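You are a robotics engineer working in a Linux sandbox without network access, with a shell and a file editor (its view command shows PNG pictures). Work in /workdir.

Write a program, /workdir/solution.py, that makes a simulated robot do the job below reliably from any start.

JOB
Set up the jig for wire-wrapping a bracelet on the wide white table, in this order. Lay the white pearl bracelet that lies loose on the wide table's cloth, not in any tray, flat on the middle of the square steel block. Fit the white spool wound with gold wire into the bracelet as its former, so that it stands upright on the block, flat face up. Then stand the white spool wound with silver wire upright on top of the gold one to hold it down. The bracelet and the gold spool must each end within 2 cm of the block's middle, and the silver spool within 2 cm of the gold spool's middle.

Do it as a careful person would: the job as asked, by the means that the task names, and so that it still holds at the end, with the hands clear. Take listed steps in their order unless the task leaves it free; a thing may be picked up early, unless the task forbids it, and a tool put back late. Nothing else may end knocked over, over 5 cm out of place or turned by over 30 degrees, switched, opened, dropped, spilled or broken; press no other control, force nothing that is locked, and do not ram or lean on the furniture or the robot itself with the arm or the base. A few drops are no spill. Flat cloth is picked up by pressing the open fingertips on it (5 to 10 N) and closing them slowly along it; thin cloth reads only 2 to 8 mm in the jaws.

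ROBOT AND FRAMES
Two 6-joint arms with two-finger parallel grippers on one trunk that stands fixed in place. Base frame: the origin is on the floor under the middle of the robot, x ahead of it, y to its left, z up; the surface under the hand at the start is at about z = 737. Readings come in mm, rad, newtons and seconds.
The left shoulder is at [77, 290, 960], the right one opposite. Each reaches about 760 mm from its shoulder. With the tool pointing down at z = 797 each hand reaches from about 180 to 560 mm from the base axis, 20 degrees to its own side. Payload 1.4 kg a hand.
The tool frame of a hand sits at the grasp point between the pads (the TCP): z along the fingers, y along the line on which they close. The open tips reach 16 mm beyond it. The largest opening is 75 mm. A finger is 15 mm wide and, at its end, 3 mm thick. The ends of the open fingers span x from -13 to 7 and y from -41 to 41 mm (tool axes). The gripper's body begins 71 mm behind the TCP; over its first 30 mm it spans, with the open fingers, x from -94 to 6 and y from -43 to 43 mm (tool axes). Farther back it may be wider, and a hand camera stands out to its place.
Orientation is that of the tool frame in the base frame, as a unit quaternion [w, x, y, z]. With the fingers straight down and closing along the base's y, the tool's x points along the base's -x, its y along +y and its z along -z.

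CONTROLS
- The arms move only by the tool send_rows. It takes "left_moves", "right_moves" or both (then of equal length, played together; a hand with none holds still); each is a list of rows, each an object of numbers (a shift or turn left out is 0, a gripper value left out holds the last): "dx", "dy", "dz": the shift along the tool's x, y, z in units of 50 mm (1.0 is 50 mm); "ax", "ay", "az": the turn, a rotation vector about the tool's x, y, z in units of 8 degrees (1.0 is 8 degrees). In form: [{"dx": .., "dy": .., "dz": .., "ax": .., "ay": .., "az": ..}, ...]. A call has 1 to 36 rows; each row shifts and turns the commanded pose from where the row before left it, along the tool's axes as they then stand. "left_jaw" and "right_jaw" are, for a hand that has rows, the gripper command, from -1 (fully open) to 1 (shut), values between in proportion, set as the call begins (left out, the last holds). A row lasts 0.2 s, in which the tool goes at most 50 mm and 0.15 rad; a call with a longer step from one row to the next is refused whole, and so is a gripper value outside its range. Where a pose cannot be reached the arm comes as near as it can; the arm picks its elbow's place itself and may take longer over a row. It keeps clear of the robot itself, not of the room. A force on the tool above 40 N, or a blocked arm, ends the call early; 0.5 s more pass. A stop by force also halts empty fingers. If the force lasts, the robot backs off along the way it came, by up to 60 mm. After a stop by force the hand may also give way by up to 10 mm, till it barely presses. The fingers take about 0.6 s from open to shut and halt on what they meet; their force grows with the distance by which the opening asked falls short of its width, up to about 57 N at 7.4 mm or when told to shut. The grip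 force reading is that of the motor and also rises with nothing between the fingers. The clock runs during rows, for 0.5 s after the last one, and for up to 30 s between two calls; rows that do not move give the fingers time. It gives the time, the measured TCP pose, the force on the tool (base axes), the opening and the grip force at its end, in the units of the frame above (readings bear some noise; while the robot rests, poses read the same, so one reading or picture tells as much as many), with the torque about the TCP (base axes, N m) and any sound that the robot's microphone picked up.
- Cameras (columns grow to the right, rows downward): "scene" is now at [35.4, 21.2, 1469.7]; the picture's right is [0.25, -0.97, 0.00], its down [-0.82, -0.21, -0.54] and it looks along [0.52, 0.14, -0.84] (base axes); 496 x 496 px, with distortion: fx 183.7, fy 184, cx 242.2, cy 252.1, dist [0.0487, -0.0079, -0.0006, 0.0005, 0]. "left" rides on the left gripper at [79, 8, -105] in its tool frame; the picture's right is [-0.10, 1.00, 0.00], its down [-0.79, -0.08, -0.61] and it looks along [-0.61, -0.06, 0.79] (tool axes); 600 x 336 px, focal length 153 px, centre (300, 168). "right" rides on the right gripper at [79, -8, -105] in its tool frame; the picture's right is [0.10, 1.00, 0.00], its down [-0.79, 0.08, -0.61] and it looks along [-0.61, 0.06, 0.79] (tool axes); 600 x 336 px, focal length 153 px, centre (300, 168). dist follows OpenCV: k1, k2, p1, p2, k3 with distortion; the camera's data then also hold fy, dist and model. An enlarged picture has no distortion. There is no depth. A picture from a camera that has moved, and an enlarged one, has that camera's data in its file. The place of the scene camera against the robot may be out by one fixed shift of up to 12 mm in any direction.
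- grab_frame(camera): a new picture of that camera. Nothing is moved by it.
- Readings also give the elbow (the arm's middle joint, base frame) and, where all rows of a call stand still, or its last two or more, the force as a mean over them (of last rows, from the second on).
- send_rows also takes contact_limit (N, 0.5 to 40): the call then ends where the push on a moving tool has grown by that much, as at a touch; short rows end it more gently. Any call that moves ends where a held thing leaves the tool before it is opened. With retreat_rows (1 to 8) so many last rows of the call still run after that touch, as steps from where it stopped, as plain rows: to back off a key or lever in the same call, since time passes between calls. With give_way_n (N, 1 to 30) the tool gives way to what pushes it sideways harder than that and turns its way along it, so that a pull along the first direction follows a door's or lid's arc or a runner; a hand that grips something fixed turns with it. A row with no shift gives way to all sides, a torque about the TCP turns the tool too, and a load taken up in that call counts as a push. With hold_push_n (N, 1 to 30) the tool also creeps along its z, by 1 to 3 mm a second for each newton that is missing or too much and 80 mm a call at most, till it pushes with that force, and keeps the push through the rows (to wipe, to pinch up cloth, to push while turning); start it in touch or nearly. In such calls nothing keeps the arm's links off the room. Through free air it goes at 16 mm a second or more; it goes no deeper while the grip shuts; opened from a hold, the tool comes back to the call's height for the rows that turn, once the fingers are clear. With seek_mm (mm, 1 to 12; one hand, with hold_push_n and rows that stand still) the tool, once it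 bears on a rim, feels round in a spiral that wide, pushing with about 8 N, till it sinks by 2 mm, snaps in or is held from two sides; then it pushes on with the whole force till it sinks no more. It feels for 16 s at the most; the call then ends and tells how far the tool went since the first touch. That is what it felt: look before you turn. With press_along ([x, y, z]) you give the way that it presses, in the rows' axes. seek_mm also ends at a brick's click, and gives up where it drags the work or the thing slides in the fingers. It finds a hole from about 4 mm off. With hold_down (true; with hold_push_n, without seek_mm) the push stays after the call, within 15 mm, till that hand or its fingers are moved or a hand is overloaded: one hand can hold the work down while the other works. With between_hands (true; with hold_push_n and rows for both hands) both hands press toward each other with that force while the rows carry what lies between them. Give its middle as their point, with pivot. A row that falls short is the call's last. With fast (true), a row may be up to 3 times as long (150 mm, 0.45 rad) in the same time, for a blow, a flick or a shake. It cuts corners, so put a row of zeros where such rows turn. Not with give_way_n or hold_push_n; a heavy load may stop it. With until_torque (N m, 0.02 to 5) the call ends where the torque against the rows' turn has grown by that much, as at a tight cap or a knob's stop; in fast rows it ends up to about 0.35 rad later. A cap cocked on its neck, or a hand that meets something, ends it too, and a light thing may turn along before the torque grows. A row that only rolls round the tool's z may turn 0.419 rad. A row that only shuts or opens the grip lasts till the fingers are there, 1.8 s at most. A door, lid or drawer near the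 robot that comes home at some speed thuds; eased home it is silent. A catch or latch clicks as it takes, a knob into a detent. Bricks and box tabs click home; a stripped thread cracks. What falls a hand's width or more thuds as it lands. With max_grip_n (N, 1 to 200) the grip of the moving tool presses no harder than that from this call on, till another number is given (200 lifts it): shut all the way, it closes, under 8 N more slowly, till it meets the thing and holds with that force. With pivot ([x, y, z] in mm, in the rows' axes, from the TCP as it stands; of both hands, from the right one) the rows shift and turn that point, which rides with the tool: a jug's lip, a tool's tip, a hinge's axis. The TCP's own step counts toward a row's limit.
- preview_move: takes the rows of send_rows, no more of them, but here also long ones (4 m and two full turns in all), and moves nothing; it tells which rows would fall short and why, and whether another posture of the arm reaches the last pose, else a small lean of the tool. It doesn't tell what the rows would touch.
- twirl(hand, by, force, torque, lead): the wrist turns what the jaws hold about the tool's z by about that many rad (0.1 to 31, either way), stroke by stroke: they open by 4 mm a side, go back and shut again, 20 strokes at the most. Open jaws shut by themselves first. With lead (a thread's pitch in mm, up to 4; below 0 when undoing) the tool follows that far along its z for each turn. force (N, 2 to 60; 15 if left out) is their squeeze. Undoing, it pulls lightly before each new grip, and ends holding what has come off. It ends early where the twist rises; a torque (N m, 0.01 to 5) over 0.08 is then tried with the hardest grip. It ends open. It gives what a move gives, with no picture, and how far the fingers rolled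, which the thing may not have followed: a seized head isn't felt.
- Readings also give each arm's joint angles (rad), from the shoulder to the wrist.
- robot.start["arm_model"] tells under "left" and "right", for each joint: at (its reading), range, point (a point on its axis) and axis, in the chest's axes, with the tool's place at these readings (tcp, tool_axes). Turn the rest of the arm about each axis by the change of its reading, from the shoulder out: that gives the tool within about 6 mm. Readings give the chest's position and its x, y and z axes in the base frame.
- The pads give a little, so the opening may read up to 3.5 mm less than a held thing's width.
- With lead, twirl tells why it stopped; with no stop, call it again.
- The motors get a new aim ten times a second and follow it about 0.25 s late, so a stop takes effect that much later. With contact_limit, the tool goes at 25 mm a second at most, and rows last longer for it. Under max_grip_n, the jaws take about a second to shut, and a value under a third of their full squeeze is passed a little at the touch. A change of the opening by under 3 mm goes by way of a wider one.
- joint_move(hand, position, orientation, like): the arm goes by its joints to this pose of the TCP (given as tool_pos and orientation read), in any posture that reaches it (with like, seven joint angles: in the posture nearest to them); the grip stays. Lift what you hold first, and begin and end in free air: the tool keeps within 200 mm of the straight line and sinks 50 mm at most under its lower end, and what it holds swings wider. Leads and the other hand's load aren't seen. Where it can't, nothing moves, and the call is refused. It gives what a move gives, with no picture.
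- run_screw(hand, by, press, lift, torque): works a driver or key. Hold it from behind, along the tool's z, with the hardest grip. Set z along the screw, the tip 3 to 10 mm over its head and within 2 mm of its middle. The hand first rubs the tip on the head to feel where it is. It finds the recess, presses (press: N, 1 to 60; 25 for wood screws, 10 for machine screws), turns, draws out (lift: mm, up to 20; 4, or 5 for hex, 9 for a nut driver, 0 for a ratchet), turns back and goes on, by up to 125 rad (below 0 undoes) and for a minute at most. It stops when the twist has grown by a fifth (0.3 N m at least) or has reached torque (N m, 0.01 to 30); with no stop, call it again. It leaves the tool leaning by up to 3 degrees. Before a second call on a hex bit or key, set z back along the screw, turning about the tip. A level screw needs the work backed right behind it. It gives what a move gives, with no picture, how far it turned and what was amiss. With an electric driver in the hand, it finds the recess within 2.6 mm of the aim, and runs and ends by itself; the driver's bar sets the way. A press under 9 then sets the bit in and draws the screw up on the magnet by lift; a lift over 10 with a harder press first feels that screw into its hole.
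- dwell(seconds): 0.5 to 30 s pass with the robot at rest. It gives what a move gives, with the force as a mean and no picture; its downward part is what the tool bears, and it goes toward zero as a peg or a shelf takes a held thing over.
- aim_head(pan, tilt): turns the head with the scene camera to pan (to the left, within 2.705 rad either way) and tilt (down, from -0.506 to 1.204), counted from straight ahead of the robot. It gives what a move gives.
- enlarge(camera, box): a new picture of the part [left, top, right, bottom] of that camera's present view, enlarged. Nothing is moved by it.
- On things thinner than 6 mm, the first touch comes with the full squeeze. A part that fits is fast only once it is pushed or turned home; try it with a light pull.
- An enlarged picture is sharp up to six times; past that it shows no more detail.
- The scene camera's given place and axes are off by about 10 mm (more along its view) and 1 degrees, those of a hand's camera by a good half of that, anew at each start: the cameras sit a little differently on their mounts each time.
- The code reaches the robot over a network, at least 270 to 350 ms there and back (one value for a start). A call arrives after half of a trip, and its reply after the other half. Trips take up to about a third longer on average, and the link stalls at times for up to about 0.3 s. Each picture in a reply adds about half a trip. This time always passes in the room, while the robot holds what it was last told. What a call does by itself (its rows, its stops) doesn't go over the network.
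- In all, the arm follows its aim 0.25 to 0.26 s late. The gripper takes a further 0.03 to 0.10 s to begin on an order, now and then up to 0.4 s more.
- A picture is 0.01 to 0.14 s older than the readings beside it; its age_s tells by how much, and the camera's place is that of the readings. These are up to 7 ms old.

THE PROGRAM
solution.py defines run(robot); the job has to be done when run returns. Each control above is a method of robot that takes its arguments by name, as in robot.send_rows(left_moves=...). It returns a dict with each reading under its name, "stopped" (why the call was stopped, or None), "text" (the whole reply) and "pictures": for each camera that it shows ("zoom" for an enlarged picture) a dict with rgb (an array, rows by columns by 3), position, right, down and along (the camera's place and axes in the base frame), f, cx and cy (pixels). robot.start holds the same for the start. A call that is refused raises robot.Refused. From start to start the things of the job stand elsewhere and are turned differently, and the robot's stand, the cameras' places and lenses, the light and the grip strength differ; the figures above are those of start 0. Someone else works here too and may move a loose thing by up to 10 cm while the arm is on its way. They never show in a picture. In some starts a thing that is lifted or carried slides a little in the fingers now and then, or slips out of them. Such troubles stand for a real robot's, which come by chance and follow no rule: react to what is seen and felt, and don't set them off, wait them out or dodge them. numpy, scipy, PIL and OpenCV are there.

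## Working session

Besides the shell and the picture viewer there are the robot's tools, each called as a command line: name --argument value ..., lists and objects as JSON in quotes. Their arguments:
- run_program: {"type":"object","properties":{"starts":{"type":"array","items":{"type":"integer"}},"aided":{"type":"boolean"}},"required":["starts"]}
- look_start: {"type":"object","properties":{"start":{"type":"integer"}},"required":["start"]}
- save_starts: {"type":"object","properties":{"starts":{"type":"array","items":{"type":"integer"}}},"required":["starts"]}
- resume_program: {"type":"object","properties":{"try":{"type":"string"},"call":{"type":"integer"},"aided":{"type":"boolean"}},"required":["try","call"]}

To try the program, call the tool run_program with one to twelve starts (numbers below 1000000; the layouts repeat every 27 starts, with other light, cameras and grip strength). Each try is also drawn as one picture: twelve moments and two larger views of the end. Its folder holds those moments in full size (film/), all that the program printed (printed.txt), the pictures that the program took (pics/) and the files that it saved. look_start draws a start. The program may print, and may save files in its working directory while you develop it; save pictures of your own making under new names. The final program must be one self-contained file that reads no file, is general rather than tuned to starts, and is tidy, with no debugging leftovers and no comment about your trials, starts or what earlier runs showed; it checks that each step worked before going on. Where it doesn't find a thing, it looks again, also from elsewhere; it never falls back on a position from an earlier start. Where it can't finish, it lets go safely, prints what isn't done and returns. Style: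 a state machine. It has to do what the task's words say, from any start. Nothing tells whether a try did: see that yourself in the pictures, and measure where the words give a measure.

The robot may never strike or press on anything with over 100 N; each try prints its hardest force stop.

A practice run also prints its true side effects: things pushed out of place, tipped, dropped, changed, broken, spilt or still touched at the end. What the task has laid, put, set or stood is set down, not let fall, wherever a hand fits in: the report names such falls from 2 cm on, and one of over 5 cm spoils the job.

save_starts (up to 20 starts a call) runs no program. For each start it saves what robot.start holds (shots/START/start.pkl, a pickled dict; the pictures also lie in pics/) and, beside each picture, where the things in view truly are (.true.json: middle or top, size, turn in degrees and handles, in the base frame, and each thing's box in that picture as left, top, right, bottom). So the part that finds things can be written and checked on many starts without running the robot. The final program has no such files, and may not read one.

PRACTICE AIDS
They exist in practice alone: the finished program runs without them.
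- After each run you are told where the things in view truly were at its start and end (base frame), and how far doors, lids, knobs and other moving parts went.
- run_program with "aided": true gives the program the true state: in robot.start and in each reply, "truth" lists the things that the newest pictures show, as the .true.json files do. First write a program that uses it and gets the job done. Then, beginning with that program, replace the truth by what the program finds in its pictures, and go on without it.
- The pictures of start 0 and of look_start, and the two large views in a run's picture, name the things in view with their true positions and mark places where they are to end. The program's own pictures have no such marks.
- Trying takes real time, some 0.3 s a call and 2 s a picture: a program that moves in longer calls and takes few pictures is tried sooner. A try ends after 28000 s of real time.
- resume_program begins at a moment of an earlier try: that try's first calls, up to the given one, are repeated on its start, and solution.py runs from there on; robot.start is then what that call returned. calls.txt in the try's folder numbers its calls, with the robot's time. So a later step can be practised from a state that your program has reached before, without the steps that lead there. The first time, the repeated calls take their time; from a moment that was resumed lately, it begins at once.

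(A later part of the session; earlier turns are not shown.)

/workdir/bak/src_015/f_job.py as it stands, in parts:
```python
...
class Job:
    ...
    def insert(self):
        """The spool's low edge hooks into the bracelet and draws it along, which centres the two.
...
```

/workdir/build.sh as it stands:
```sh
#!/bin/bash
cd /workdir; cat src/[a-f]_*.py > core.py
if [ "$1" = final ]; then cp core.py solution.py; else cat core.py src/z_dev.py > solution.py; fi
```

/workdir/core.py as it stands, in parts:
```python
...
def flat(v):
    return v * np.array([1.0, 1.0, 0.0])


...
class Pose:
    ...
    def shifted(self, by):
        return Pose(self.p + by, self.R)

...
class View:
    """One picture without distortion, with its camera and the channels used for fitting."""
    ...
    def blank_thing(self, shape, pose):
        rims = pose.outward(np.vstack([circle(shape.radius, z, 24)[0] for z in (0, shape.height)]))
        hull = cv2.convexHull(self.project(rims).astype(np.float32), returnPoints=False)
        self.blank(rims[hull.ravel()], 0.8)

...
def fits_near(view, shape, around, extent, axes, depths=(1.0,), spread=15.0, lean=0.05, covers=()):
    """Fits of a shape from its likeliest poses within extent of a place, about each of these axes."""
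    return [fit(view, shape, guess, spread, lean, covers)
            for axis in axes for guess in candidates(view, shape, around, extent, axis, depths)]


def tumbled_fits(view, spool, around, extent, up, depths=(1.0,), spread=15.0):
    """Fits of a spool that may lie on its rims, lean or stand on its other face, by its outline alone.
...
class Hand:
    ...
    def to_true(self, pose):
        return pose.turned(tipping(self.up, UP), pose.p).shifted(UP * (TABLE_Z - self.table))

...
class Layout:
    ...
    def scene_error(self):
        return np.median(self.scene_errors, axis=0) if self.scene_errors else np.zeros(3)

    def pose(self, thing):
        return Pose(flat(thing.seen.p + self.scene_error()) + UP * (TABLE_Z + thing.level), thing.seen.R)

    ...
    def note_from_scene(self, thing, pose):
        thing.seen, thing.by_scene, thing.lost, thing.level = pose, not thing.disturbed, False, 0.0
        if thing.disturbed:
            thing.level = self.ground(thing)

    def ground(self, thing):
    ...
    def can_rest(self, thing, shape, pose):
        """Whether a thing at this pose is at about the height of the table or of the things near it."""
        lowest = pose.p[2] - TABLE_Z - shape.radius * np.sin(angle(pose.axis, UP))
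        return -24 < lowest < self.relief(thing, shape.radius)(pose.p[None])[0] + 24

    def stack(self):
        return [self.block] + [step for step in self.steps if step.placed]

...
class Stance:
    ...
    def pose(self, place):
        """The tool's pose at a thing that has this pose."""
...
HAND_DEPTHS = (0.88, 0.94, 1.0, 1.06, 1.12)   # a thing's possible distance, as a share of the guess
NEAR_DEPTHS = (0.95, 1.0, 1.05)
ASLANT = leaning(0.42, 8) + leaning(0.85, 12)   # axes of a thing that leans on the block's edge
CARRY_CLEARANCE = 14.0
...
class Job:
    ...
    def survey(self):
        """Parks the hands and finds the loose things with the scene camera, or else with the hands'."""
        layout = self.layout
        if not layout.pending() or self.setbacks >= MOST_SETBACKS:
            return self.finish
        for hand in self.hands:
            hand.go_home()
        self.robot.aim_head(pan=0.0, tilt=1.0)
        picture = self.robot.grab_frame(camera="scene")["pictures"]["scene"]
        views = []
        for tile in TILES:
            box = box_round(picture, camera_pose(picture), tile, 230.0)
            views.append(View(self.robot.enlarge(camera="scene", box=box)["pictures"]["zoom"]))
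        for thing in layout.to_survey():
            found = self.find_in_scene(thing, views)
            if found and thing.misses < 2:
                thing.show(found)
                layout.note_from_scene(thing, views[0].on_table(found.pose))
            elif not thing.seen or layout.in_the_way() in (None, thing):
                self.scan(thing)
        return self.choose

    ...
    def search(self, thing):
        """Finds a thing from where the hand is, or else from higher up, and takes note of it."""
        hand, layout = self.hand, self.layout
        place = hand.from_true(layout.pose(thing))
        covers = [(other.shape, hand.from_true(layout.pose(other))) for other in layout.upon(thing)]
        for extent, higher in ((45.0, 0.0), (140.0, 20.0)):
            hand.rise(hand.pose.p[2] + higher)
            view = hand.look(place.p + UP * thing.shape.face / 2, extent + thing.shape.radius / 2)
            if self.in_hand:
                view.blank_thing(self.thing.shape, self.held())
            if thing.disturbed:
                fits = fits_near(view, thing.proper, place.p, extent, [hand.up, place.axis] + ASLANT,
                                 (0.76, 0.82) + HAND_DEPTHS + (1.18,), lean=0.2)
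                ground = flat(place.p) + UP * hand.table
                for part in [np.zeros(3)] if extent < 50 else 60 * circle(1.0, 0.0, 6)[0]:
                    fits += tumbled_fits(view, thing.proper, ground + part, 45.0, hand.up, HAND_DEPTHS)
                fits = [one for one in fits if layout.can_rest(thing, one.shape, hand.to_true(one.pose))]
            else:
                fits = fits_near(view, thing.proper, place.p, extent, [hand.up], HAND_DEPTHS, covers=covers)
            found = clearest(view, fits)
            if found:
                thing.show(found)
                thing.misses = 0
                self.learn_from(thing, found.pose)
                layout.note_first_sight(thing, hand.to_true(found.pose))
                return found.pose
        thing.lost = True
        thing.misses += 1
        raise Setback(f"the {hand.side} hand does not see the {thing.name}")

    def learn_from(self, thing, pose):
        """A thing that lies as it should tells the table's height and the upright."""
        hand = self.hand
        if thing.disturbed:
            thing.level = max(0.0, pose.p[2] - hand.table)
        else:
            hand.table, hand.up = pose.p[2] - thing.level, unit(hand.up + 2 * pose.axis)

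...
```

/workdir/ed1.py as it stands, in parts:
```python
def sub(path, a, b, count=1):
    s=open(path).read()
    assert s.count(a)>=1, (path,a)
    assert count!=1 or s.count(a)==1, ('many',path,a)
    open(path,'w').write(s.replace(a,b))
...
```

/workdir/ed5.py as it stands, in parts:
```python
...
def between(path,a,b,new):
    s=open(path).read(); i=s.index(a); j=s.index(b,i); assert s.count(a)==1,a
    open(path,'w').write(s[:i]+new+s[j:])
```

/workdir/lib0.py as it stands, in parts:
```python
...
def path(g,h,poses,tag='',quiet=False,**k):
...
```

```bash
cd /workdir && sed -n 330,600p src/f_job.py; cat src/z_dev.py
```

```text
        hand, thing, grasped = self.hand, self.thing, self.in_hand
        if isinstance(thing.shape, FallenSpool):
            self.in_hand, thing.shape = grasped @ thing.shape.frame, thing.proper
        else:
            across = unit(np.cross(grasped.axis, UP))
            top = np.cross(grasped.axis, across)   # toward the gripper
            self.in_hand = Pose(grasped.outward(UP * Spool.height / 2) - FallenSpool.face * top,
                                np.c_[-grasped.axis, -across, top])
            thing.shape = FallenSpool(thing.proper)
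        self.spot = self.layout.free_spot(thing, [hand])
        planner, spot = Planner(self.layout, thing), hand.from_true(Pose(self.spot)).p
        present = heading_of(hand.pose) - hand.heading(hand.pose.p)

        def cost(swing):
            strain = planner.strain(hand, self.holding_pose(spot, 0.0, swing))
            return strain + abs(swing) + 2 * abs(swing - present)
        self.stance.swing = min(SWINGS, key=cost)
        hand.move(hand.drawn_in(self.holding_pose(self.held().p, 0.0), FULL_SPAN - 5), step=20.0)
        return self.put_aside

    def carry(self):
        """Takes the thing to over its seat, and follows the seat if that has been moved."""
        hand, seat = self.hand, self.thing.seat
        for _ in range(3):
            self.ferry(self.goal().p)
            self.see_held()
            self.target = self.search(seat)
            if hand.overreach(self.holding_pose(self.seat_point() + UP * 10, 0.0)) > SPARE_SPAN - 2:
                self.thing.spare += 8.0
                raise Setback(f"the {seat.name} is out of reach with this grip")
            if length(flat(self.target.p - self.held().p)) < 25:
                break
        return self.align

    # ---- putting it down

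    def seat_point(self):
        """Where the middle of the held thing's underside is to go."""
        thing, target = self.thing, self.target
        if self.spot is not None:
            return target.p
        if thing is self.layout.bracelet:
            target = target.shifted(HOOK_ALLOWANCE)
        return target.p + target.axis * (thing.seat_level - thing.seat.level)

    def offset(self):
        """From the seat to the held thing's underside: sideways as a vector, and the height."""
        offset = self.held().p - self.seat_point()
        height = offset @ self.target.axis
        return offset - height * self.target.axis, height

    def align(self):
        """Brings the held thing to just over its seat, at the lean with which it goes down."""
        hand, thing = self.hand, self.thing
        self.see_both()
        run = HOOK_RUN if thing.dip else 0.0
        beyond = -run * hand.inward(self.target.p)
        lean = tipping(self.held().axis, hand.dipped(self.target.p, thing.dip))
        aside, above = self.offset()
        pose = hand.command.turned(lean, self.held().p).shifted(beyond - aside + UP * min(0, 22 - above))
        hand.move(hand.drawn_in(pose, FULL_SPAN - 2), step=10.0)
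        for extra in (7.0, 0.0, 0.0) if thing.dip else (7.0, 1.0):
            self.see_both()
            height = HOOK_HEIGHT + self.droop() + run * hand.slope(self.in_hand.p) + extra
            hand.steer(self.in_hand.p, self.seat_point() + beyond + height * hand.up, 1.0 if run else 2.0)
        return self.hook if thing.dip else self.lower

    def touch_down(self):
        """Sinks till the held thing bears on what is under it."""
        hand = self.hand
        for _ in range(14):
            hand.nudge(self.in_hand.p, down=2.5)
            gap = self.offset()[1] - self.droop()
            if hand.load() > (BEARING if gap < 1.0 else PRESSING):
                break

    def lower(self):
        """Sets the thing down on its seat."""
        self.see_both()
        self.touch_down()
        return self.release

    def hook(self):
        """The spool's low edge catches inside the bracelet and draws it along, which centres the two."""
        hand = self.hand
        self.see_both()
        start, inward = self.target.p, hand.inward(self.target.p)
        for pull in (3.0 * inward - self.offset()[0], 2.0 * inward, 2.0 * inward, 2.0 * inward):
            hand.nudge(self.in_hand.p, pull)
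            self.see_both()
            if self.offset()[0] @ inward > 2.0:
                return self.unhook
            if (self.target.p - start) @ inward > 1.0:
                break
        return self.ease_in

    def ease_in(self):
        """The fit is snug: the spool bears lightly and is turned to and fro till it slips in."""
        hand = self.hand
        inward, draw = hand.inward(self.target.p), 0.0
        for count, twist in enumerate(TWISTS):
            held, before = self.held(), self.target.p
            righting = tipping(held.axis, hand.dipped(held.p, EASING_DIP))
            pose = hand.command.turned(twist * held.axis + 0.3 * righting, held.p)
            if twist and hand.overreach(pose) < SPARE_SPAN - 1:
                hand.move(pose)
            for _ in range(6):
                down = 2.0 if hand.load() < BEARING - 1.5 + 0.2 * count else 0.0
                pull = draw + 0.2 * down if (hand.command.p - hand.pose.p) @ inward < MOST_PULL else 0.0
                if down or pull:
                    hand.nudge(self.in_hand.p, pull * inward, down)
                draw = 0.0
            self.see_both()
            aside, above = self.offset()
            if above + self.droop() < Bracelet.height - 1.8:
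                return self.centre
            if aside @ inward > 2.5:
                break
            draw = 0.8 if (self.target.p - before) @ inward < 0.5 else 0.0
        return self.unhook

    def centre(self):
        """Sets the spool down in the bracelet, and slides the two to the block's middle if need be."""
        hand, layout = self.hand, self.layout
        for slides_left in (2, 1, 0):
            self.touch_down()
            self.see_both()
            aside, above = self.offset()
            if above + max(self.droop(), 3.0) > Bracelet.height - 1.0 or length(aside) > 5.0:
                return self.unhook
            wanted = flat(hand.from_true(layout.pose(layout.block)).p - self.target.p)
            if length(wanted) < MOST_STRAY or not slides_left:
                return self.release
            before = self.held().p
            hand.move(hand.drawn_in(hand.command.shifted(wanted), FULL_SPAN - 2), step=3.0)
            self.target = self.target.shifted(flat(self.held().p - before))

    def unhook(self):
        """Lifts the spool clear of the bracelet for another try."""
        self.hook_tries += 1
        if self.hook_tries >= MOST_HOOK_TRIES:
            raise Setback("the gold spool does not go into the bracelet")
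        self.hand.relax()
        self.hoist(self.thing.seat_level + 18)
        return self.align

    def put_aside(self):
        """Sets the thing down on the spot chosen for it."""
        hand = self.hand
        self.ferry(self.spot)
        self.target = hand.from_true(Pose(self.spot))
        hand.steer(self.in_hand.p, self.target.p + (12 + self.droop()) * hand.up, 3.0)
        self.touch_down()
        return self.release

    def release(self):
        """Opens the fingers and lifts them clear."""
        hand, thing = self.hand, self.thing
        hand.relax()
        self.layout.note(thing, hand.to_true(self.held().with_axis(hand.up)))
        hand.set_opening(self.stance.grip.opening)
        self.in_hand = None
        thing.placed = self.spot is None
        self.layout.doubtful |= thing.placed
        thing.level = thing.seat_level if thing.placed else self.spot[2] - TABLE_Z
        thing.disturbed = thing.upset or not thing.placed and thing.level > 3
        hand.rise(hand.pose.p[2] + 55)
        return self.inspect if thing.placed else self.revisit

    # ---- checking the stack

    def measure_stack(self):
        """The poses of the block, the bracelet and the top spool (None if not seen), and what is amiss."""
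        hand, layout = self.hand, self.layout
        stack = layout.stack()
        guesses = {thing: hand.from_true(layout.pose(thing)) for thing in stack}
        view = hand.look(guesses[layout.bracelet].p + UP * 8, 80.0)
        poses = {}
        for thing in stack[2:][-1:] + [layout.bracelet, layout.block]:
            shape, guess = thing.shape, guesses[thing]
            covers = [(other.shape, guesses[other]) for other in stack[1:] if other is not thing]
            found = best_of([refit(view, shape, guess, 6.0, 0.15, covers),
                             find(view, shape, guess.p, 25.0, [hand.up], NEAR_DEPTHS, 10.0, 0.15, covers)])
            poses[thing] = found and found.pose
            guesses[thing] = poses[thing] or guess
        return poses, layout.fault(poses, view.camera.p)

    def inspect(self):
        """Measures the stack, again from farther back if it seems amiss, and undoes what is amiss."""
        hand, layout = self.hand, self.layout
        poses, fault = self.measure_stack()
        if fault:
            hand.move(hand.drawn_in(hand.command.shifted(25 * hand.inward(hand.pose.p) + 20 * UP)))
            poses, fault = self.measure_stack()
        layout.doubtful = False
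        for thing, pose in poses.items():
            if pose:
                layout.note(thing, hand.to_true(pose))
        if not fault:
            return self.survey
        print(f"inspect: the {fault.name} is not as it should be")
        self.setbacks += 1
        layout.undo(fault)
        for thing, pose in poses.items():
            thing.lost = not pose and not thing.placed
        return self.survey

    def revisit(self):
        """Brings the empty hand over the stack, which may have been disturbed."""
        layout = self.layout
        if not layout.bracelet.placed or not (layout.doubtful or layout.bracelet.lost):
            return self.survey
        top = layout.pose(layout.stack()[-1])
        self.hand = hand = min(self.hands, key=lambda hand: length(hand.shoulder - top.p))
        self.hover(Pose(hand.from_true(top).p + UP * 80, tool_axes(hand.heading(top.p), 0.45)))
        with suppress(Setback):
            self.search(layout.block)
        return self.inspect

    # ---- when a step has failed

    def recover(self):
        """Puts back what is still held, or looks where it has got to."""
        if not self.hand:
            return self.survey
        hand, thing, layout = self.hand, self.thing, self.layout
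        with suppress(Setback):
            hand.relax()
        if not self.in_hand:
            return self.revisit
        layout.doubtful = True
        if self.is_holding():
            self.spot = layout.pose(thing).p
            return self.put_aside
        layout.note(thing, hand.to_true(self.held().with_axis(hand.up)))
        thing.level = layout.ground(thing)
        self.in_hand, thing.disturbed = None, True
        hand.set_opening(self.stance.grip.opening)
        hand.rise(hand.table + 100)
        with suppress(Setback):
            self.search(thing)
        return self.revisit

    def let_go(self):
        """The last resort: sets down what is held just where it is."""
        if self.in_hand:
            with suppress(*self.failures):
                for _ in range(40):
                    if self.hand.load() < PRESSING:
                        self.hand.nudge(self.in_hand.p, down=4.0)
            with suppress(*self.failures):
                self.hand.set_opening(self.stance.grip.opening)
        return self.finish

    def finish(self):
        """Parks the hands and tells what is not done."""
        for hand in self.hands:
            with suppress(*self.failures):
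                hand.go_home()
        names = [thing.name for thing in self.layout.pending()]
        print("Not done: placing the " + ", the ".join(names) + "." if names else "The jig is set up.")


def run(robot):
    Job(robot).run()




# ================= development recorder
import pickle as _pickle, traceback as _tb
np.set_printoptions(precision=1, suppress=True, linewidth=200)
_LOG, _TXT = [], []
def _say(*a): _TXT.append(' '.join(str(x) for x in a))
class _Rec:
    def __init__(s, r): s._r = r; s.start = r.start; s.Refused = r.Refused; s.n = 0
    def __getattr__(s, name):
        f = getattr(s._r, name)
        def call(**k):
            r = f(**k); s.n += 1; _LOG.append(dict(n=s.n, call=name, args=k, r=r, fits=[]))
            return r
        return call
_move = Hand.move
def _m(self, *p, **k):
    b = self.pose.p
    try: _move(self, *p, **k)
    finally:
        r = _LOG[-1]['r']
        _say(f"   {_LOG[-1]['n']} mv {self.side[0]} t{r['t']} p", self.pose.p, 'd', self.pose.p - b, 'lag', self.pose.p - self.command.p, 'F', r[self.side + '_force'], 'w', self.opening, r[self.side + '_gripper_force'], f'span {self.span(self.command):.0f}', r['stopped'] or '', [l for l in r['text'].split('\n') if 'sound' in l or 'hear' in l] or '')
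Hand.move = _m
_fit = fit
def fit(view, shape, guess, *a, **k):
    f = _fit(view, shape, guess, *a, **k)
    e = [e for e in _LOG if e['call'] == 'enlarge'][-1]
    e['cam'] = (view.camera.p, view.camera.R)
    e['fits'].append((type(shape).__name__, getattr(shape, 'golden', None) is True, f.pose.p, f.pose.R, f.quality, f.seen, guess.p, guess.R))
    return f
def _wrap(name, after=None):
    g = getattr(Job, name)
    def w(self, *a, **k):
        if not after: _say('==', name, self.thing.name if self.thing else '')
        r = g(self, *a, **k)
        if after: after(self, r, *a)
        return r
    w.__name__ = name; setattr(Job, name, w)
def _lean(a, b): return np.degrees(tipping(a, b))[:2]
def _q():
    e = [e for e in _LOG if e['call'] == 'enlarge'][-1]
    return f"{e['n']} " + ' '.join(f'{f[0][:2]}{f[4]:.2f}/{f[5]:.1f}' for f in e['fits'][-5:])
for _n in 'prepare turn_over survey approach descend grasp lift carry align hook ease_in centre unhook lower put_aside release recover revisit inspect finish let_go'.split():
    if hasattr(Job, _n): _wrap(_n)
_wrap('choose', lambda s, r: s.thing and _say('choose', s.thing.name, s.hand.side, 'tilt', round(np.degrees(s.stance.tilt)), 'swing', round(np.degrees(s.stance.swing)), s.stance.side, 'spot', s.spot, [s.layout.pose(t).p[:2] for t in s.layout.things], s.layout.scene_error()))
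_wrap('search', lambda s, r, t, *a: _say('  search', t.name, r.p, 'lean', _lean(UP, r.axis), _q(), 'mount', s.hand.mount.p - s.hand.told_mount.p))
_wrap('track', lambda s, r, v, t, *a: _say('  track', t.name, s.target.p, 'lean', _lean(UP, s.target.axis), _q()))
_wrap('see_held', lambda s, r, *a: _say('  held', s.in_hand.p, 'lean', _lean(s.hand.up, s.held().axis), _q()))
_wrap('see_both', lambda s, r, *a: _rel(s, 'G' if s.thing.dip else 'OFF'))
def _stack(s, r):
    poses = r[0]
    t = ' '.join(f"{th.name[:5]} " + (f"{(poses[th.seat].inverse() @ p).p - UP * (th.seat_level - th.seat.level)} {np.degrees(angle(p.axis, poses[th.seat].axis)):.1f}" if p and th.seat and poses[th.seat] else ('ok' if p else 'NONE')) for th, p in poses.items())
    e = [e for e in _LOG if e['call'] == 'enlarge'][-1]; b = {}
    for f in e['fits']: b[f[0][:2]] = max(b.get(f[0][:2], 0), f[4])
    _say('  REL', t, e['n'], ' '.join(f'{k}{v:.2f}' for k, v in b.items()))
_wrap('measure_stack', _stack)
_nfs = Layout.note_from_scene
def _n2(s, t, p):
    _nfs(s, t, p); e = [e for e in _LOG if e['call'] == 'enlarge'][-1]
    q = sorted([(f[4], length(flat(f[2] - p.p))) for f in e['fits'] if f[0] == type(t.shape).__name__ and f[1] == (getattr(t.shape, 'golden', None) is True)], reverse=True)
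    _say('  scene', t.name, p.p[:2], f'FALLEN {np.degrees(np.arctan2(p.R[1,0],p.R[0,0])):.0f}' +type(t.shape).__name__[:4] if t.upset else '', f"q {max([a for a, d in q if d < 15] + [0]):.2f} other {max([a for a, d in q if d >= 15] + [0]):.2f}")
Layout.note_from_scene = _n2
_cal = Hand.calibrate
def _c(s):
    q = s.mount_quality; _cal(s)
    if q <= 0.65: _say('  calib', s.side, round(s.mount_quality, 2), s.mount.p - s.told_mount.p, _q())
Hand.calibrate = _c
_print = print
def print(*a):
    _say('!!', *a); _print(*a)
def run(robot):
    _pickle.dump(robot.start, open('start.pkl', 'wb'))
    try: Job(_Rec(robot)).run()
    except Exception: print(_tb.format_exc())
    _dump()
def _dump():
    open('trace.txt', 'w').write('\n'.join(_TXT) + '\n')
    for e in _LOG:
        for p in e['r'].get('pictures', {}).values(): p['rgb'] = cv2.imencode('.png', p['rgb'])[1]
    _pickle.dump(_LOG, open('log.pkl', 'wb'))
def _truth():
    e = [e for e in _LOG if e['call'] == 'enlarge'][-1]; T = e['r'].get('truth')
    if not T: return None
    T = T['things'] if isinstance(T, dict) else T
    ring = [t for t in T if t['name'] == 'pearl bracelet']; sp = [t for t in T if t['name'] == 'wire spool']
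    if not ring or not sp: return None
    r = np.array(ring[0]['centre']); s = min(sp, key=lambda t: length(np.array(t['centre']) - r))
    return r, np.array(s['centre']), s['tilt'], ring[0]['tilt'], (s['yaw'] - ring[0]['yaw']) % 30, ring[0]['yaw']
def _rel(s, tag='INS'):
    inward = s.hand.inward(s.target.p); side = np.cross(UP, inward); aside, above = s.offset()
    lean = s.held().axis - s.target.axis; lag = s.hand.pose.p - s.hand.command.p
    txt = f"  {tag} out {-aside @ inward:.1f} lat {aside @ side:.1f} h {above:.1f} lean {np.degrees(lean @ inward):.1f} {np.degrees(lean @ side):.1f} lag {-lag @ inward:.0f} {lag @ side:.0f} {lag[2]:.0f} ring {-(s.target.p - s.hand.shoulder) @ inward:.1f}"
    t = _truth() if tag == 'G' else None
    if t:
        d = t[1] - 13 * unit(UP + flat(lean)) - t[0] + 4 * UP
        txt += f" | T {-d @ inward:.1f} {d @ side:.1f} {d[2]:.0f} tilt {t[2]} {t[3]} rel {t[4]:.0f} ry {t[5]:.0f}"
    _say(txt)
```

```bash
cd /workdir && cat t_set.py | head -80; echo ------; cat t_set2.py; echo -----; cat t_set3.py; echo -----; cat t_set4.py; echo ----; cat probe4.py; cat ed5.py | head -30; nproc
```

```text
# collects the hand pictures in which a disturbed spool was searched for, with the truth
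from tl import *
cases=[]
for run in sorted(glob.glob('runs/02[89]_*')+glob.glob('runs/030_*')):
    L=load(run); st=start_of(run); last=None
    for e in L:
        if e['call']!='enlarge' or e['args']['camera']=='scene': continue
        fa=[f for f in e['fits'] if f[0]=='FallenSpool']
        if not fa or len(e['fits'])<30: continue
        golden=fa[0][1]; T=e['r'].get('truth') or []; T=T['things'] if isinstance(T,dict) else T
        sp=[t for t in T if t['name']=='wire spool']; bl=[t for t in T if t['name']=='steel bench block']
        key=(golden,e['args']['camera'],tuple(np.round(e['cam'][0]/15)),e['args']['box'][2]-e['args']['box'][0]>400)
        if any(c['run']==run and c['key']==key for c in cases): continue
        around=np.median([f[6] for f in e['fits'] if f[0]=='Spool'][:40],axis=0)
        cases.append(dict(run=run,n=e['n'],golden=golden,key=key,sp=[(t['centre'],t['tilt']) for t in sp],bl=bl and (bl[0]['centre'],bl[0]['yaw']),around=around,wide=e['args']['box'][2]-e['args']['box'][0]))
pickle.dump(cases,open('cases.pkl','wb')); print(len(cases))
for c in cases[::9]: print(c['run'][5:],c['n'],c['golden'],c['sp'],c['bl'],c['around'],c['wide'])
------
import os; os.environ['OMP_NUM_THREADS']='1'
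from tl import *
import sys
cv2.setNumThreads(1)
cases=pickle.load(open('cases.pkl','rb')); keep=[]; cnt={}
for c in cases:
    k=(c['run'],c['golden'],str(c['sp']),c['wide']>300); cnt[k]=cnt.get(k,0)+1
    if cnt[k]<=(2 if c['golden'] else 7): keep.append(c)
part=int(sys.argv[1]); keep=keep[part::2]; out=[]; cur=None
print(len(keep),flush=True)
for c in keep:
    if cur!=c['run']: cur=c['run']; L=load(cur); st=start_of(cur)
    v,T=rebuild(L,st,c['n']); sp=Spool(c['golden']); ar=c['around'].copy(); ar[2]=745 if ar[2]<765 else 765; ext=140. if c['wide']>300 else 45.
    t=time.time()
    fs=[('U',f) for f in fits_near(v,sp,ar,ext,[UP],(0.76,0.82)+HAND_DEPTHS+(1.18,),lean=0.2)]
    fs+=[('A',f) for f in fits_near(v,sp,ar,ext,ASLANT,(0.76,0.82)+HAND_DEPTHS+(1.18,),lean=0.2)]
    g=flat(ar)+UP*745
    for p in [np.zeros(3)] if ext<50 else 60*circle(1.,0.,6)[0]:
        fs+=[('T',f) for f in tumbled_fits(v,sp,g+p,45.,UP,HAND_DEPTHS)]
    c['fits']=[(s,type(f.shape).__name__,f.pose.p,f.pose.R,f.quality,f.seen,f.weakest,bool(is_clear(v,f)),v.project(f.pose.outward(UP*f.shape.face)),v.scale(f.pose.p)) for s,f in fs if f.quality>0.2]
    out.append(c); pickle.dump(out,open(f'cases_{part}.pkl','wb')); print(c['run'],c['n'],round(time.time()-t,1),flush=True)
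-----
from tl import *
C=pickle.load(open('cases_0.pkl','rb'))+pickle.load(open('cases_1.pkl','rb'))
def relief(c,p,margin):
    if not c['bl']: return 0
    b=Pose(c['bl'][0],turn(UP*np.radians(c['bl'][1]))); h=20. if np.abs(b.inward(p)[:2]).max()<50+margin else 0
    if length(flat(p-b.p))<37+margin: h=28
    if not c['golden'] and length(flat(p-b.p))<28+margin: h=46
    return h
rows=[]
for c in C:
    # the sought spool: gold is listed first
    tr=c['sp'][0 if c['golden'] else -1] if len(c['sp'])==2 else None
    fs=[]
    for s,name,p,R,q,seen,wk,clear,px,sc in c['fits']:
        pose=Pose(p,R); mid=pose.outward(UP*(27.5 if name[0]=='F' else 13)); lean=angle(pose.axis,UP)
        d=length(mid-np.array(tr[0])) if tr else 999
        tl_=90 if name[0]=='F' else np.degrees(lean); tt=min(tr[1],180-tr[1]) if tr else 0
        low=p-28*unit(UP-pose.axis*pose.axis[2])*(lean>0.01)
        good=d<28 and abs(tl_-tt)<14
        fs.append(dict(s=s,name=name,q=q,seen=seen,wk=wk,clear=clear,px=px,sc=sc,good=good,low=low[2]-745,r0=relief(c,low,10),r1=relief(c,p,28),rm=relief(c,mid,-8),mid=mid,lean=tl_,d=d))
    c['fs']=fs; c['tr']=tr
def evaluate(tag,flt,show=False):
    res=dict(good=0,bad=0,none=0); lst=[]
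    for c in C:
        fs=[f for f in c['fs'] if flt(f)]
        ok=[f for f in fs if f['clear'] and not any(o['q']>f['q'] and o['seen']>=.3 and length(o['px']-f['px'])<22*f['sc'] for o in fs)]
        b=max(ok,key=lambda f:f['q'],default=None); k='none' if not b else 'good' if b['good'] else 'bad'; res[k]+=1
        could=any(f['good'] and f['clear'] for f in c['fs'])
        if show and (k=='bad' or k=='none' and could):
            g=max([f for f in c['fs'] if f['good']],key=lambda f:f['q'],default=None)
            fm=lambda f: f and f"{f['s']}{f['name'][0]} q{f['q']:.2f} w{f['wk']:.2f} s{f['seen']:.2f} low{f['low']:.0f} r{f['r0']:.0f}/{f['r1']:.0f}/{f['rm']:.0f} lean{f['lean']:.0f} d{f['d']:.0f}"
            print('   ',c['run'][5:],c['n'],'G' if c['golden'] else 'S',c['tr'] and c['tr'][1],k,fm(b),'| true',fm(g))
    print(tag,res)
if __name__=='__main__':
    rest=lambda f:-24<f['low']<f['r1']+24
    evaluate('now',rest)
    strict=lambda f:f['wk']>.6*f['q'] and f['q']>.33
    evaluate('noA',lambda f:rest(f) and f['s']!='A')
    evaluate('strictA',lambda f:rest(f) and (f['s']!='A' or strict(f)))
    evaluate('noA seen',lambda f:rest(f) and f['s']!='A' and f['seen']>.55)
    evaluate('A seen',lambda f:rest(f) and f['seen']>.55)
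    evaluate('strictA seen',lambda f:rest(f) and (f['s']!='A' or strict(f)) and f['seen']>.55)
    evaluate('noA seen rest2',lambda f:-20<f['low']-f['r0']*0<f['r0']+18 and f['s']!='A' and f['seen']>.55,True)
-----
from t_set3 import *
cur=None; ims=[]
for c in sorted(C,key=lambda c:(c['run'],c['n'])):
    if any(f['good'] and f['clear'] for f in c['fs']) or not c['tr']: continue
    d=length(flat(np.array(c['tr'][0])-c['around']))
    if d>(190 if c['wide']>300 else 60): continue
    if cur!=c['run']: cur=c['run']; L=load(cur); st=start_of(cur)
    v,T=rebuild(L,st,c['n']); tp=np.array(c['tr'][0],float)
    sh=v.shows(v.project(tp+circle(28,0,16)[0])).mean()
    if sh<0.6: continue
    sp=Spool(c['golden']); fs=tumbled_fits(v,sp,flat(tp)+UP*745,45.,UP,HAND_DEPTHS)+fits_near(v,sp,flat(tp)+UP*745,45.,[UP],HAND_DEPTHS); b=clearest(v,fs)
    print(c['run'][5:],c['n'],'G' if c['golden'] else 'S',c['tr'],f'd {d:.0f} wide {c["wide"]} shown {sh:.1f} scale {v.scale(tp):.1f}', '| centred:',b and (type(b.shape).__name__,round(b.quality,2),b.pose.p))
    if not b: ims.append(label(draw(pic_of(L[c['n']-1]),v,[],crop=(tp,60),size=240),f"{c['run'][5:]} {c['n']}"))
montage(ims,6,'v/m.png',1.0)
----


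# ---- probe: drops things over the block's edge
_carry = Job.carry
def _tru(s):
    T = s.robot.grab_frame(camera='scene').get('truth') or []
    T = T['things'] if isinstance(T, dict) else T
    return ' '.join(f"{t['name'][:5]}{t['centre']}t{t['tilt']}" for t in T if t['name'] in ('pearl bracelet', 'wire spool', 'steel bench block'))
def carry(s):
    if not hasattr(s, 'rng'):
        s.rng = np.random.default_rng(int(abs(s.robot.start['left_tool_pos'][0]) * 10) + SEED); s.drops = dict(DROPS)
    name = s.thing.name[:4]
    if s.drops.get(name, 0) <= 0: return _carry(s)
    s.drops[name] -= 1
    block = s.layout.pose(s.layout.block); r = s.rng
    for _ in range(50):
        d = r.uniform(-2, 16) if name != 'silv' or r.random() < 0.5 else r.uniform(-22, -5)
        spot = block.outward(turn(UP * np.pi / 2 * r.integers(4)) @ np.array([50 + d, r.uniform(-30, 30), 0]))
        if all(length(flat(spot - s.layout.pose(t).p)) > 75 for t in s.layout.pending()[1:]) and s.hand.overreach(s.holding_pose(spot + UP * 45, 0)) < 15: break
    s.ferry(spot); s.hand.set_opening(s.stance.grip.opening + 0)
    s.hand.move(s.hand.drawn_in(s.hand.command.shifted(UP * 12 + 0.5 * flat(block.p - spot))))
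    _say('DROP', name, spot, _tru(s)); _print('DROP', name, _TXT[-1][-75:])
    raise Setback('dropped by the probe')
Job.carry = carry
from ed1 import sub
B,C,D,E,F=['src/'+n for n in('b_shapes.py','c_vision.py','d_hand.py','e_plan.py','f_job.py')]
def between(path,a,b,new):
    s=open(path).read(); i=s.index(a); j=s.index(b,i); assert s.count(a)==1,a
    open(path,'w').write(s[:i]+new+s[j:])
2
```

```bash
cd /workdir && cat tl.py; ls runs | tail -20; grep -v " mv " runs/030_start22/trace.txt | grep -E "^!!|scene|choose|search|DROP" | head -90
```

```text
from show import *
import glob,re,os
def start_of(run): return pickle.load(open(run+'/start.pkl','rb'))
def rebuild(L,st,n,fingers=True):
    i=n-1; e=L[i]; side=e['args']['camera']
    v=View(pic_of(e)); told=v.camera
    if side=='scene': return v,None
    mount=tool(st,side).inverse()@camera_pose(st['pictures'][side]); T=told@mount.inverse()
    if 'cam' in e: v.camera=Pose(*e['cam'])
    op=[x['r'][side+'_grip_width'] for x in L[:i] if side+'_grip_width' in x['r']][-1]
    if fingers:
        for f in Fingers(op).both: v.blank(T.outward(f),1.5)
    return v,T
def bestfit(e,name,golden=None):
    fs=[f for f in e['fits'] if f[0]==name and (golden is None or f[1]==golden)]
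    if not fs: return None
    f=max(fs,key=lambda f:f[4]); return Fit(None,Pose(f[2],f[3]),f[4],f[5],0)
027_start48
027_start49
027_start50
027_start67
028_start0
028_start2
028_start22
028_start39
028_start4
028_start6
029_start0
029_start2
029_start22
029_start39
029_start4
029_start6
030_start0
030_start2
030_start22
030_start6
  scene steel block [417.2  -4.6]  q 0.57 other 0.64
  scene bracelet [ 454.2 -121.4]  q 0.00 other 0.46
  scene gold spool [545.6  29.9]  q 0.00 other 0.35
  scene silver spool [354.7 120.4]  q 0.00 other 0.49
choose bracelet right tilt -4 swing -50 -33.0 spot None [array([417.2,  -4.6]), array([ 454.2, -121.4]), array([545.6,  29.9]), array([354.7, 120.4])] [0. 0. 0.]
  search bracelet [ 464.6 -130.6  742.4] lean [0.4 1. ] 12 Br0.60/1.0 Br0.60/1.0 Br0.60/1.0 Br0.60/1.0 mount [0.3 1.1 2.1]
  search steel block [427.9 -10.3 745.2] lean [0.7 1.5] 42 Bl0.44/0.7 Bl0.49/0.7 Bl0.32/0.7 Bl0.68/0.6 mount [0.3 1.1 2.1]
  scene gold spool [545.6  29.9]  q 0.00 other 0.36
  scene silver spool [354.7 120.5]  q 0.00 other 0.48
choose gold spool left tilt 26 swing 0 0.0 spot None [array([428.8, -10.6]), array([430.9, -11.2]), array([556.1,  22.4]), array([365.3, 113. ])] [10.5 -7.5  0. ]
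  search gold spool [570.3  13.5 744.9] lean [-2.8 -0.9] 73 Sp0.55/1.0 Sp0.55/1.0 Sp0.55/1.0 Sp0.55/1.0 mount [ 2.9 -7.1  5.4]
!! descend: the gold spool is no longer where it was seen
  scene gold spool [525.7 -40. ]  q 0.00 other 0.36
  scene silver spool [354.7 120.5]  q 0.00 other 0.46
choose gold spool right tilt 20 swing 0 0.0 spot None [array([428.9, -12.3]), array([431., -13.]), array([536.3, -49.2]), array([365.4, 111.2])] [10.7 -9.2  0. ]
  search gold spool [545.7 -49.6 739.9] lean [-0.6  0.1] 86 Sp0.58/1.0 Sp0.58/1.0 Sp0.58/1.0 Sp0.58/1.0 mount [0.3 1.1 2.1]
DROP gold [418.1 -67.2 743.7] pearl[435.0, -10.0, 769.0]t0 steel[433.0, -10.0, 755.0]t0 wire [393.0, -94.0, 773.0]t90 wire [369.0, 119.0, 758.0]t0
!! carry: dropped by the probe
  search gold spool [395.7 -96.1 739.9] lean [-1.2  0.7] 116 Sp0.12/0.9 Ov0.12/0.7 Ov0.11/0.8 Ov0.13/0.6 Ov0.14/0.8 mount [0.3 1.1 2.1]
  search steel block [432.5 -10.2 741. ] lean [-2.1  0.4] 118 Bl0.56/1.0 Bl0.40/0.9 Bl0.63/1.0 Bl0.20/1.0 mount [0.3 1.1 2.1]
  scene silver spool [354.7 120.4]  q 0.00 other 0.45
choose gold spool left tilt 40 swing 0 0.0 spot [ 370.1 -150.   745. ] [array([432.6, -10.1]), array([434.3, -11. ]), array([395.7, -96.1]), array([370.1, 111. ])] [15.4 -9.4  0. ]
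  search gold spool [ 385.4 -110.9  749.7] lean [-2.5 -0.5] 131 Ov0.15/1.0 Ov0.12/1.0 Ov0.11/1.0 Ov0.11/1.0 Ov0.09/1.0 mount [ 2.9 -7.1  5.4]
choose gold spool right tilt 40 swing 0 0.0 spot [ 370.1 -150.   745. ] [array([432.6, -10.1]), array([434.3, -11. ]), array([ 385.4, -110.9]), array([370.1, 111. ])] [15.4 -9.4  0. ]
  search gold spool [393.4 -90.6 739. ] lean [-0.2 -0.2] 134 Ov0.14/1.0 Ov0.27/1.0 Ov0.21/1.0 Ov0.19/1.0 Ov0.15/1.0 mount [0.3 1.1 2.1]
  scene gold spool [ 358.  -137.6]  q 0.00 other 0.36
  scene silver spool [354.7 120.5]  q 0.00 other 0.49
choose gold spool right tilt 12 swing 0 0.0 spot None [array([432.6, -10.1]), array([434.3, -11. ]), array([ 373.4, -147. ]), array([370.1, 111.1])] [15.4 -9.4  0. ]
  search gold spool [ 368.3 -150.4  740.8] lean [-0.2  0.3] 178 Sp0.56/1.0 Sp0.56/1.0 Sp0.56/1.0 Sp0.56/1.0 mount [0.3 1.1 2.1]
DROP gold [418.3 -57.6 745.4] pearl[436.0, -8.0, 769.0]t0 steel[433.0, -10.0, 755.0]t0 wire [379.0, -125.0, 758.0]t180 wire [369.0, 119.0, 758.0]t0
!! carry: dropped by the probe
  search steel block [433.3 -10.3 740.7] lean [-2.   0.1] 214 Bl0.63/1.0 Bl0.44/0.9 Bl0.63/1.0 Bl0.36/0.9 mount [0.3 1.1 2.1]
  scene gold spool [ 367.6 -114. ] FALLEN 0Over q 0.23 other 0.40
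  scene silver spool [354.7 120.4]  q 0.00 other 0.45
choose gold spool left tilt 50 swing 0 0.0 spot [ 365.4 -150.   745. ] [array([433.3, -10.4]), array([435.6,  -9.1]), array([ 378.3, -123.5]), array([365.4, 110.9])] [10.7 -9.6  0. ]
  search gold spool [ 376.4 -139.5  750.2] lean [-2.5  0.3] 225 Ov0.12/1.0 Ov0.10/1.0 Ov0.08/1.0 Ov0.12/1.0 Ov0.11/1.0 mount [ 2.9 -7.1  5.4]
  scene silver spool [354.7 120.5]  q 0.00 other 0.46
choose gold spool left tilt 40 swing 0 0.0 spot [ 365.4 -150.   745. ] [array([433.3, -10.4]), array([435.6,  -9.1]), array([469.6, 146.2]), array([365.4, 110.9])] [10.7 -9.6  0. ]
  search gold spool [464.6 141.8 739.4] lean [-3.2 -0.1] 273 Ov0.32/1.0 Ov0.18/1.0 Ov0.19/1.0 Ov0.17/1.0 Ov0.21/1.0 mount [ 2.9 -7.1  5.4]
  scene gold spool [444.9 145.6]  q 0.00 other 0.33
  scene silver spool [354.7 120.4]  q 0.00 other 0.45
choose gold spool left tilt 12 swing 0 0.0 spot None [array([433.3, -10.4]), array([435.6,  -9.1]), array([455.6, 136. ]), array([365.4, 110.9])] [10.7 -9.6  0. ]
  search gold spool [466.1 135.5 742.1] lean [-2.7 -1.3] 314 Sp0.54/1.0 Sp0.54/1.0 Sp0.54/1.0 Sp0.54/1.0 mount [ 2.9 -7.1  5.4]
  search bracelet [434.1 -16.3 766.8] lean [-3.1  0.2] 338 Br0.56/0.6 Br0.56/0.6 Br0.56/0.6 Br0.56/0.6 mount [ 2.9 -7.1  5.4]
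  scene silver spool [354.7 120.4]  q 0.00 other 0.53
choose silver spool left tilt 12 swing 0 0.0 spot None [array([430.7, -18.6]), array([427. , -10.6]), array([429.2, -11.9]), array([370.1, 110.6])] [15.4 -9.8  0. ]
  search silver spool [368.  106.9 743. ] lean [-3.4 -0. ] 380 Sp0.55/1.0 Sp0.37/1.0 Sp0.36/1.0 Sp0.55/1.0 mount [ 2.9 -7.1  5.4]
DROP silv [426.   16.  744.6] pearl[429.0, -2.0, 769.0]t0 steel[433.0, -10.0, 755.0]t0 wire [429.0, -2.0, 778.0]t0 wire [454.0, 111.0, 758.0]t180
!! carry: dropped by the probe
  search steel block [434.3  -9.7 740.1] lean [-1.5  0.6] 419 Bl0.55/0.9 Bl0.44/0.9 Bl0.18/1.0 Bl0.35/0.9 mount [0.3 1.1 2.1]
  scene silver spool [450.3   5.9]  q 0.55 other 0.54
choose silver spool right tilt 6 swing -25 0.0 spot None [array([434. ,  -9.7]), array([428.1,  -3.5]), array([431.2,  -1. ]), array([463.6,  -4.2])] [ 13.3 -10.1   0. ]
  search silver spool [444.5 -55.6 751. ] lean [ 7.2 30.9] 432 Ov0.12/1.0 Ov0.04/1.0 Ov0.04/1.0 Ov0.04/1.0 Ov0.03/1.0 mount [0.3 1.1 2.1]
choose silver spool right tilt 28 swing 25 0.0 spot None [array([434. ,  -9.7]), array([428.1,  -3.5]), array([431.2,  -1. ]), array([444.5, -55.6])] [ 13.3 -10.1   0. ]
!! approach: the right hand does not see the silver spool
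  scene silver spool [450.3   5.9]  q 0.55 other 0.55
choose silver spool right tilt 6 swing -25 0.0 spot None [array([434. ,  -9.7]), array([428.1,  -3.5]), array([431.2,  -1. ]), array([463.6,  -4.2])] [ 13.3 -10.1   0. ]
  search silver spool [415.8 -55.5 769.3] lean [ 7.7 32.3] 448 Ov0.08/1.0 Ov0.04/1.0 Ov0.04/1.0 Ov0.13/1.0 Ov0.04/1.0 mount [0.3 1.1 2.1]
choose silver spool right tilt 20 swing 0 0.0 spot None [array([434. ,  -9.7]), array([428.1,  -3.5]), array([431.2,  -1. ]), array([415.8, -55.5])] [ 13.3 -10.1   0. ]
!! approach: the right hand does not see the silver spool
  scene silver spool [450.3   5.9]  q 0.55 other 0.55
choose silver spool right tilt 6 swing -25 0.0 spot None [array([434. ,  -9.7]), array([428.1,  -3.5]), array([431.2,  -1. ]), array([463.6,  -4.2])] [ 13.3 -10.1   0. ]
  search silver spool [407.  -53.2 770.2] lean [ 6.2 28.2] 462 Ov0.18/1.0 Ov0.05/1.0 Ov0.09/1.0 Ov0.08/1.0 Ov0.06/1.0 mount [0.3 1.1 2.1]
choose silver spool right tilt 16 swing 0 0.0 spot None [array([434. ,  -9.7]), array([428.1,  -3.5]), array([431.2,  -1. ]), array([407. , -53.2])] [ 13.3 -10.1   0. ]
  search silver spool [407.6 -71.4 802.1] lean [-65.2  18.6] 466 Sp0.39/0.9 Ov0.36/1.0 Sp0.36/1.0 Ov0.07/0.9 Sp0.06/1.0 mount [0.3 1.1 2.1]
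choose silver spool left tilt 4 swing -50 0.0 spot None [array([434. ,  -9.7]), array([428.1,  -3.5]), array([431.2,  -1. ]), array([407.6, -71.4])] [ 13.3 -10.1   0. ]
!! approach: the left hand does not see the silver spool
  scene silver spool [450.4   5.9]  q 0.55 other 0.55
choose silver spool right tilt 6 swing -25 0.0 spot None [array([434. ,  -9.7]), array([428.1,  -3.5]), array([431.2,  -1. ]), array([463.6,  -4.2])] [ 13.3 -10.1   0. ]
  search silver spool [435.8 -56.9 757.1] lean [ 6.9 30.3] 483 Ov0.07/1.0 Ov0.04/1.0 Ov0.05/0.9 Ov0.03/0.9 Ov0.09/1.0 mount [0.3 1.1 2.1]
choose silver spool right tilt 24 swing 0 0.0 spot None [array([434. ,  -9.7]), array([428.1,  -3.5]), array([431.2,  -1. ]), array([435.8, -56.9])] [ 13.3 -10.1   0. ]
!! approach: the right hand does not see the silver spool
  scene silver spool [450.4   5.8]  q 0.55 other 0.55
choose silver spool right tilt 6 swing -25 0.0 spot None [array([434. ,  -9.7]), array([428.1,  -3.5]), array([431.2,  -1. ]), array([463.6,  -4.2])] [ 13.3 -10.1   0. ]
  search silver spool [412.5 -54.4 768.9] lean [ 8.9 32.6] 499 Ov0.07/1.0 Ov0.03/1.0 Ov0.07/1.0 Ov0.06/1.0 Ov0.05/1.0 mount [0.3 1.1 2.1]
choose silver spool right tilt 20 swing 0 0.0 spot None [array([434. ,  -9.7]), array([428.1,  -3.5]), array([431.2,  -1. ]), array([412.5, -54.4])] [ 13.3 -10.1   0. ]
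  search silver spool [419.9 -72.4 795. ] lean [-64.2  18.8] 503 Sp0.41/1.0 Ov0.19/1.0 Sp0.21/1.0 Ov0.22/1.0 Sp0.21/1.0 mount [0.3 1.1 2.1]
choose silver spool left tilt 6 swing -25 0.0 spot None [array([434. ,  -9.7]), array([428.1,  -3.5]), array([431.2,  -1. ]), array([419.9, -72.4])] [ 13.3 -10.1   0. ]
  search silver spool [421.8  13.3 787.3] lean [62.2 17. ] 506 Sp0.19/0.4 Ov0.21/0.6 Sp0.25/0.3 Ov0.15/0.6 Sp0.15/0.4 mount [ 2.9 -7.1  5.4]
choose silver spool right tilt 12 swing -98 0.0 spot None [array([434. ,  -9.7]), array([428.1,  -3.5]), array([431.2,  -1. ]), array([421.8,  13.3])] [ 13.3 -10.1   0. ]
  search silver spool [453.1 119.6 742.7] lean [ 1.3 -0.7] 511 Ov0.25/1.0 Ov0.23/1.0 Ov0.23/1.0 Ov0.30/1.0 Ov0.17/1.0 mount [0.3 1.1 2.1]
choose silver spool left tilt 50 swing 0 0.0 spot [428.1 135.  745. ] [array([434. ,  -9.7]), array([428.1,  -3.5]), array([431.2,  -1. ]), array([453.1, 119.6])] [ 13.3 -10.1   0. ]
  search silver spool [458.3 101.8 748.3] lean [-0.8 -1.2] 514 Sp0.09/0.8 Ov0.09/0.8 Sp0.08/0.8 Ov0.04/0.8 Sp0.07/0.8 mount [ 2.9 -7.1  5.4]
choose silver spool left tilt 40 swing 0 0.0 spot [425.2 135.  745. ] [array([434. ,  -9.7]), array([428.1,  -3.5]), array([431.2,  -1. ]), array([425.2, 147.2])] [ 13.3 -10.1   0. ]
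  search silver spool [423.5 141.9 740.2] lean [-2.6 -0.2] 558 Ov0.16/1.0 Ov0.24/1.0 Ov0.17/1.0 Ov0.17/1.0 Ov0.19/1.0 mount [ 2.9 -7.1  5.4]
  scene silver spool [404.5 149.9]  q 0.00 other 0.53
choose silver spool left tilt 12 swing 0 0.0 spot None [array([434. ,  -9.7]), array([428.1,  -3.5]), array([431.2,  -1. ]), array([417.8, 139.8])] [ 13.3 -10.1   0. ]
  search silver spool [422.5 139.1 742.5] lean [-3.3 -0.2] 601 Sp0.49/1.0 Sp0.51/1.0 Sp0.35/1.0 Sp0.52/1.0 mount [ 2.9 -7.1  5.4]
!! lift: the left arm stopped: stopped in row 6 (left hand): the held thing left the tool; the commanded pose is now the measured one
  search silver spool [413.4 143.6 742.9] lean [-3.  -0.7] 622 Sp0.30/1.0 Ov0.25/1.0 Ov0.26/1.0 Ov0.28/1.0 Ov0.40/1.0 mount [ 2.9 -7.1  5.4]
```

```bash
cd /workdir && cat > /tmp/e.py <<'EOF'
import sys; sys.path.insert(0,'/workdir')
from ed5 import *
sub(F,'''            views.append(View(self.robot.enlarge(camera="scene", box=box)["pictures"]["zoom"]))
''','''            views.append(View(self.robot.enlarge(camera="scene", box=box)["pictures"]["zoom"]))
            for spool in layout.stack()[2:]:
                views[-1].blank_thing(spool.shape, layout.pose(spool).shifted(-layout.scene_error()))
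''')
sub(F,'''        if thing.disturbed:
            last = flat''','''        if thing.disturbed and thing is self.layout.bracelet:
            last = flat''')
between(F,'''            if thing.disturbed:
                fits = fits_near(view, thing.proper, place.p, extent, [hand.up, place.axis] + ASLANT,''','''            else:
                fits = fits_near(view, thing.proper, place.p, extent, [hand.up], HAND_DEPTHS, covers=covers)''','''            if thing.disturbed:
                fits = self.stray_fits(view, thing, place, extent)
''')
sub(F,'''    def learn_from(self, thing, pose):''','''    def stray_fits(self, view, thing, place, extent):
        """Fits of a thing that may have come to rest in any way within extent of a place."""
        hand, layout = self.hand, self.layout
        axes = [hand.up, place.axis] + (ASLANT if thing is layout.bracelet else [])
        fits = fits_near(view, thing.proper, place.p, extent, axes, (0.76, 0.82, *HAND_DEPTHS, 1.18), lean=0.2)
        steps = [0.0] if extent < 50 else [-85.0, 0.0, 85.0]
        for part in (np.array([x, y, hand.table]) for x in steps for y in steps):
            fits += tumbled_fits(view, thing.proper, flat(place.p) + part, 45.0, hand.up, HAND_DEPTHS)
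        return [found for found in fits
                if found.seen > 0.55 and layout.can_rest(thing, found.shape, hand.to_true(found.pose))]

    def learn_from(self, thing, pose):''')
EOF
python3 /tmp/e.py && ./build.sh && awk 'length>110{print FILENAME": "FNR": "length}' core.py; python3 -c "import core"; grep -n "def search" -A28 src/f_job.py
```

```text
core.py: 1338: 111
149:    def search(self, thing):
150-        """Finds a thing from where the hand is, or else from higher up, and takes note of it."""
151-        hand, layout = self.hand, self.layout
152-        place = hand.from_true(layout.pose(thing))
153-        covers = [(other.shape, hand.from_true(layout.pose(other))) for other in layout.upon(thing)]
154-        for extent, higher in ((45.0, 0.0), (140.0, 20.0)):
155-            hand.rise(hand.pose.p[2] + higher)
156-            view = hand.look(place.p + UP * thing.shape.face / 2, extent + thing.shape.radius / 2)
157-            if self.in_hand:
158-                view.blank_thing(self.thing.shape, self.held())
159-            if thing.disturbed:
160-                fits = self.stray_fits(view, thing, place, extent)
161-            else:
162-                fits = fits_near(view, thing.proper, place.p, extent, [hand.up], HAND_DEPTHS, covers=covers)
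163-            found = clearest(view, fits)
164-            if found:
165-                thing.show(found)
166-                thing.misses = 0
167-                self.learn_from(thing, found.pose)
168-                layout.note_first_sight(thing, hand.to_true(found.pose))
169-                return found.pose
170-        thing.lost = True
171-        thing.misses += 1
172-        raise Setback(f"the {hand.side} hand does not see the {thing.name}")
173-
174-    def stray_fits(self, view, thing, place, extent):
175-        """Fits of a thing that may have come to rest in any way within extent of a place."""
176-        hand, layout = self.hand, self.layout
177-        axes = [hand.up, place.axis] + (ASLANT if thing is layout.bracelet else [])
```

```bash
cd /workdir && cat > /tmp/e.py <<'EOF'
import sys; sys.path.insert(0,'/workdir')
from ed5 import *
sub(F,'''axes, (0.76, 0.82, *HAND_DEPTHS, 1.18), lean=0.2)''','''axes, STRAY_DEPTHS, lean=0.2)''')
sub(F,'''NEAR_DEPTHS = (0.95, 1.0, 1.05)
''','''NEAR_DEPTHS, STRAY_DEPTHS = (0.95, 1.0, 1.05), (0.76, 0.82, *HAND_DEPTHS, 1.18)
''')
EOF
python3 /tmp/e.py && ./build.sh && awk 'length>110{print FILENAME": "FNR": "length}' core.py; python3 -c "import core"; cp -r src bak/src_031; (echo; echo "SEED=0; DROPS={'brac':0,'gold':0,'silv':2}"; cat probe4.py) >> solution.py
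```

```text
(no output)
```

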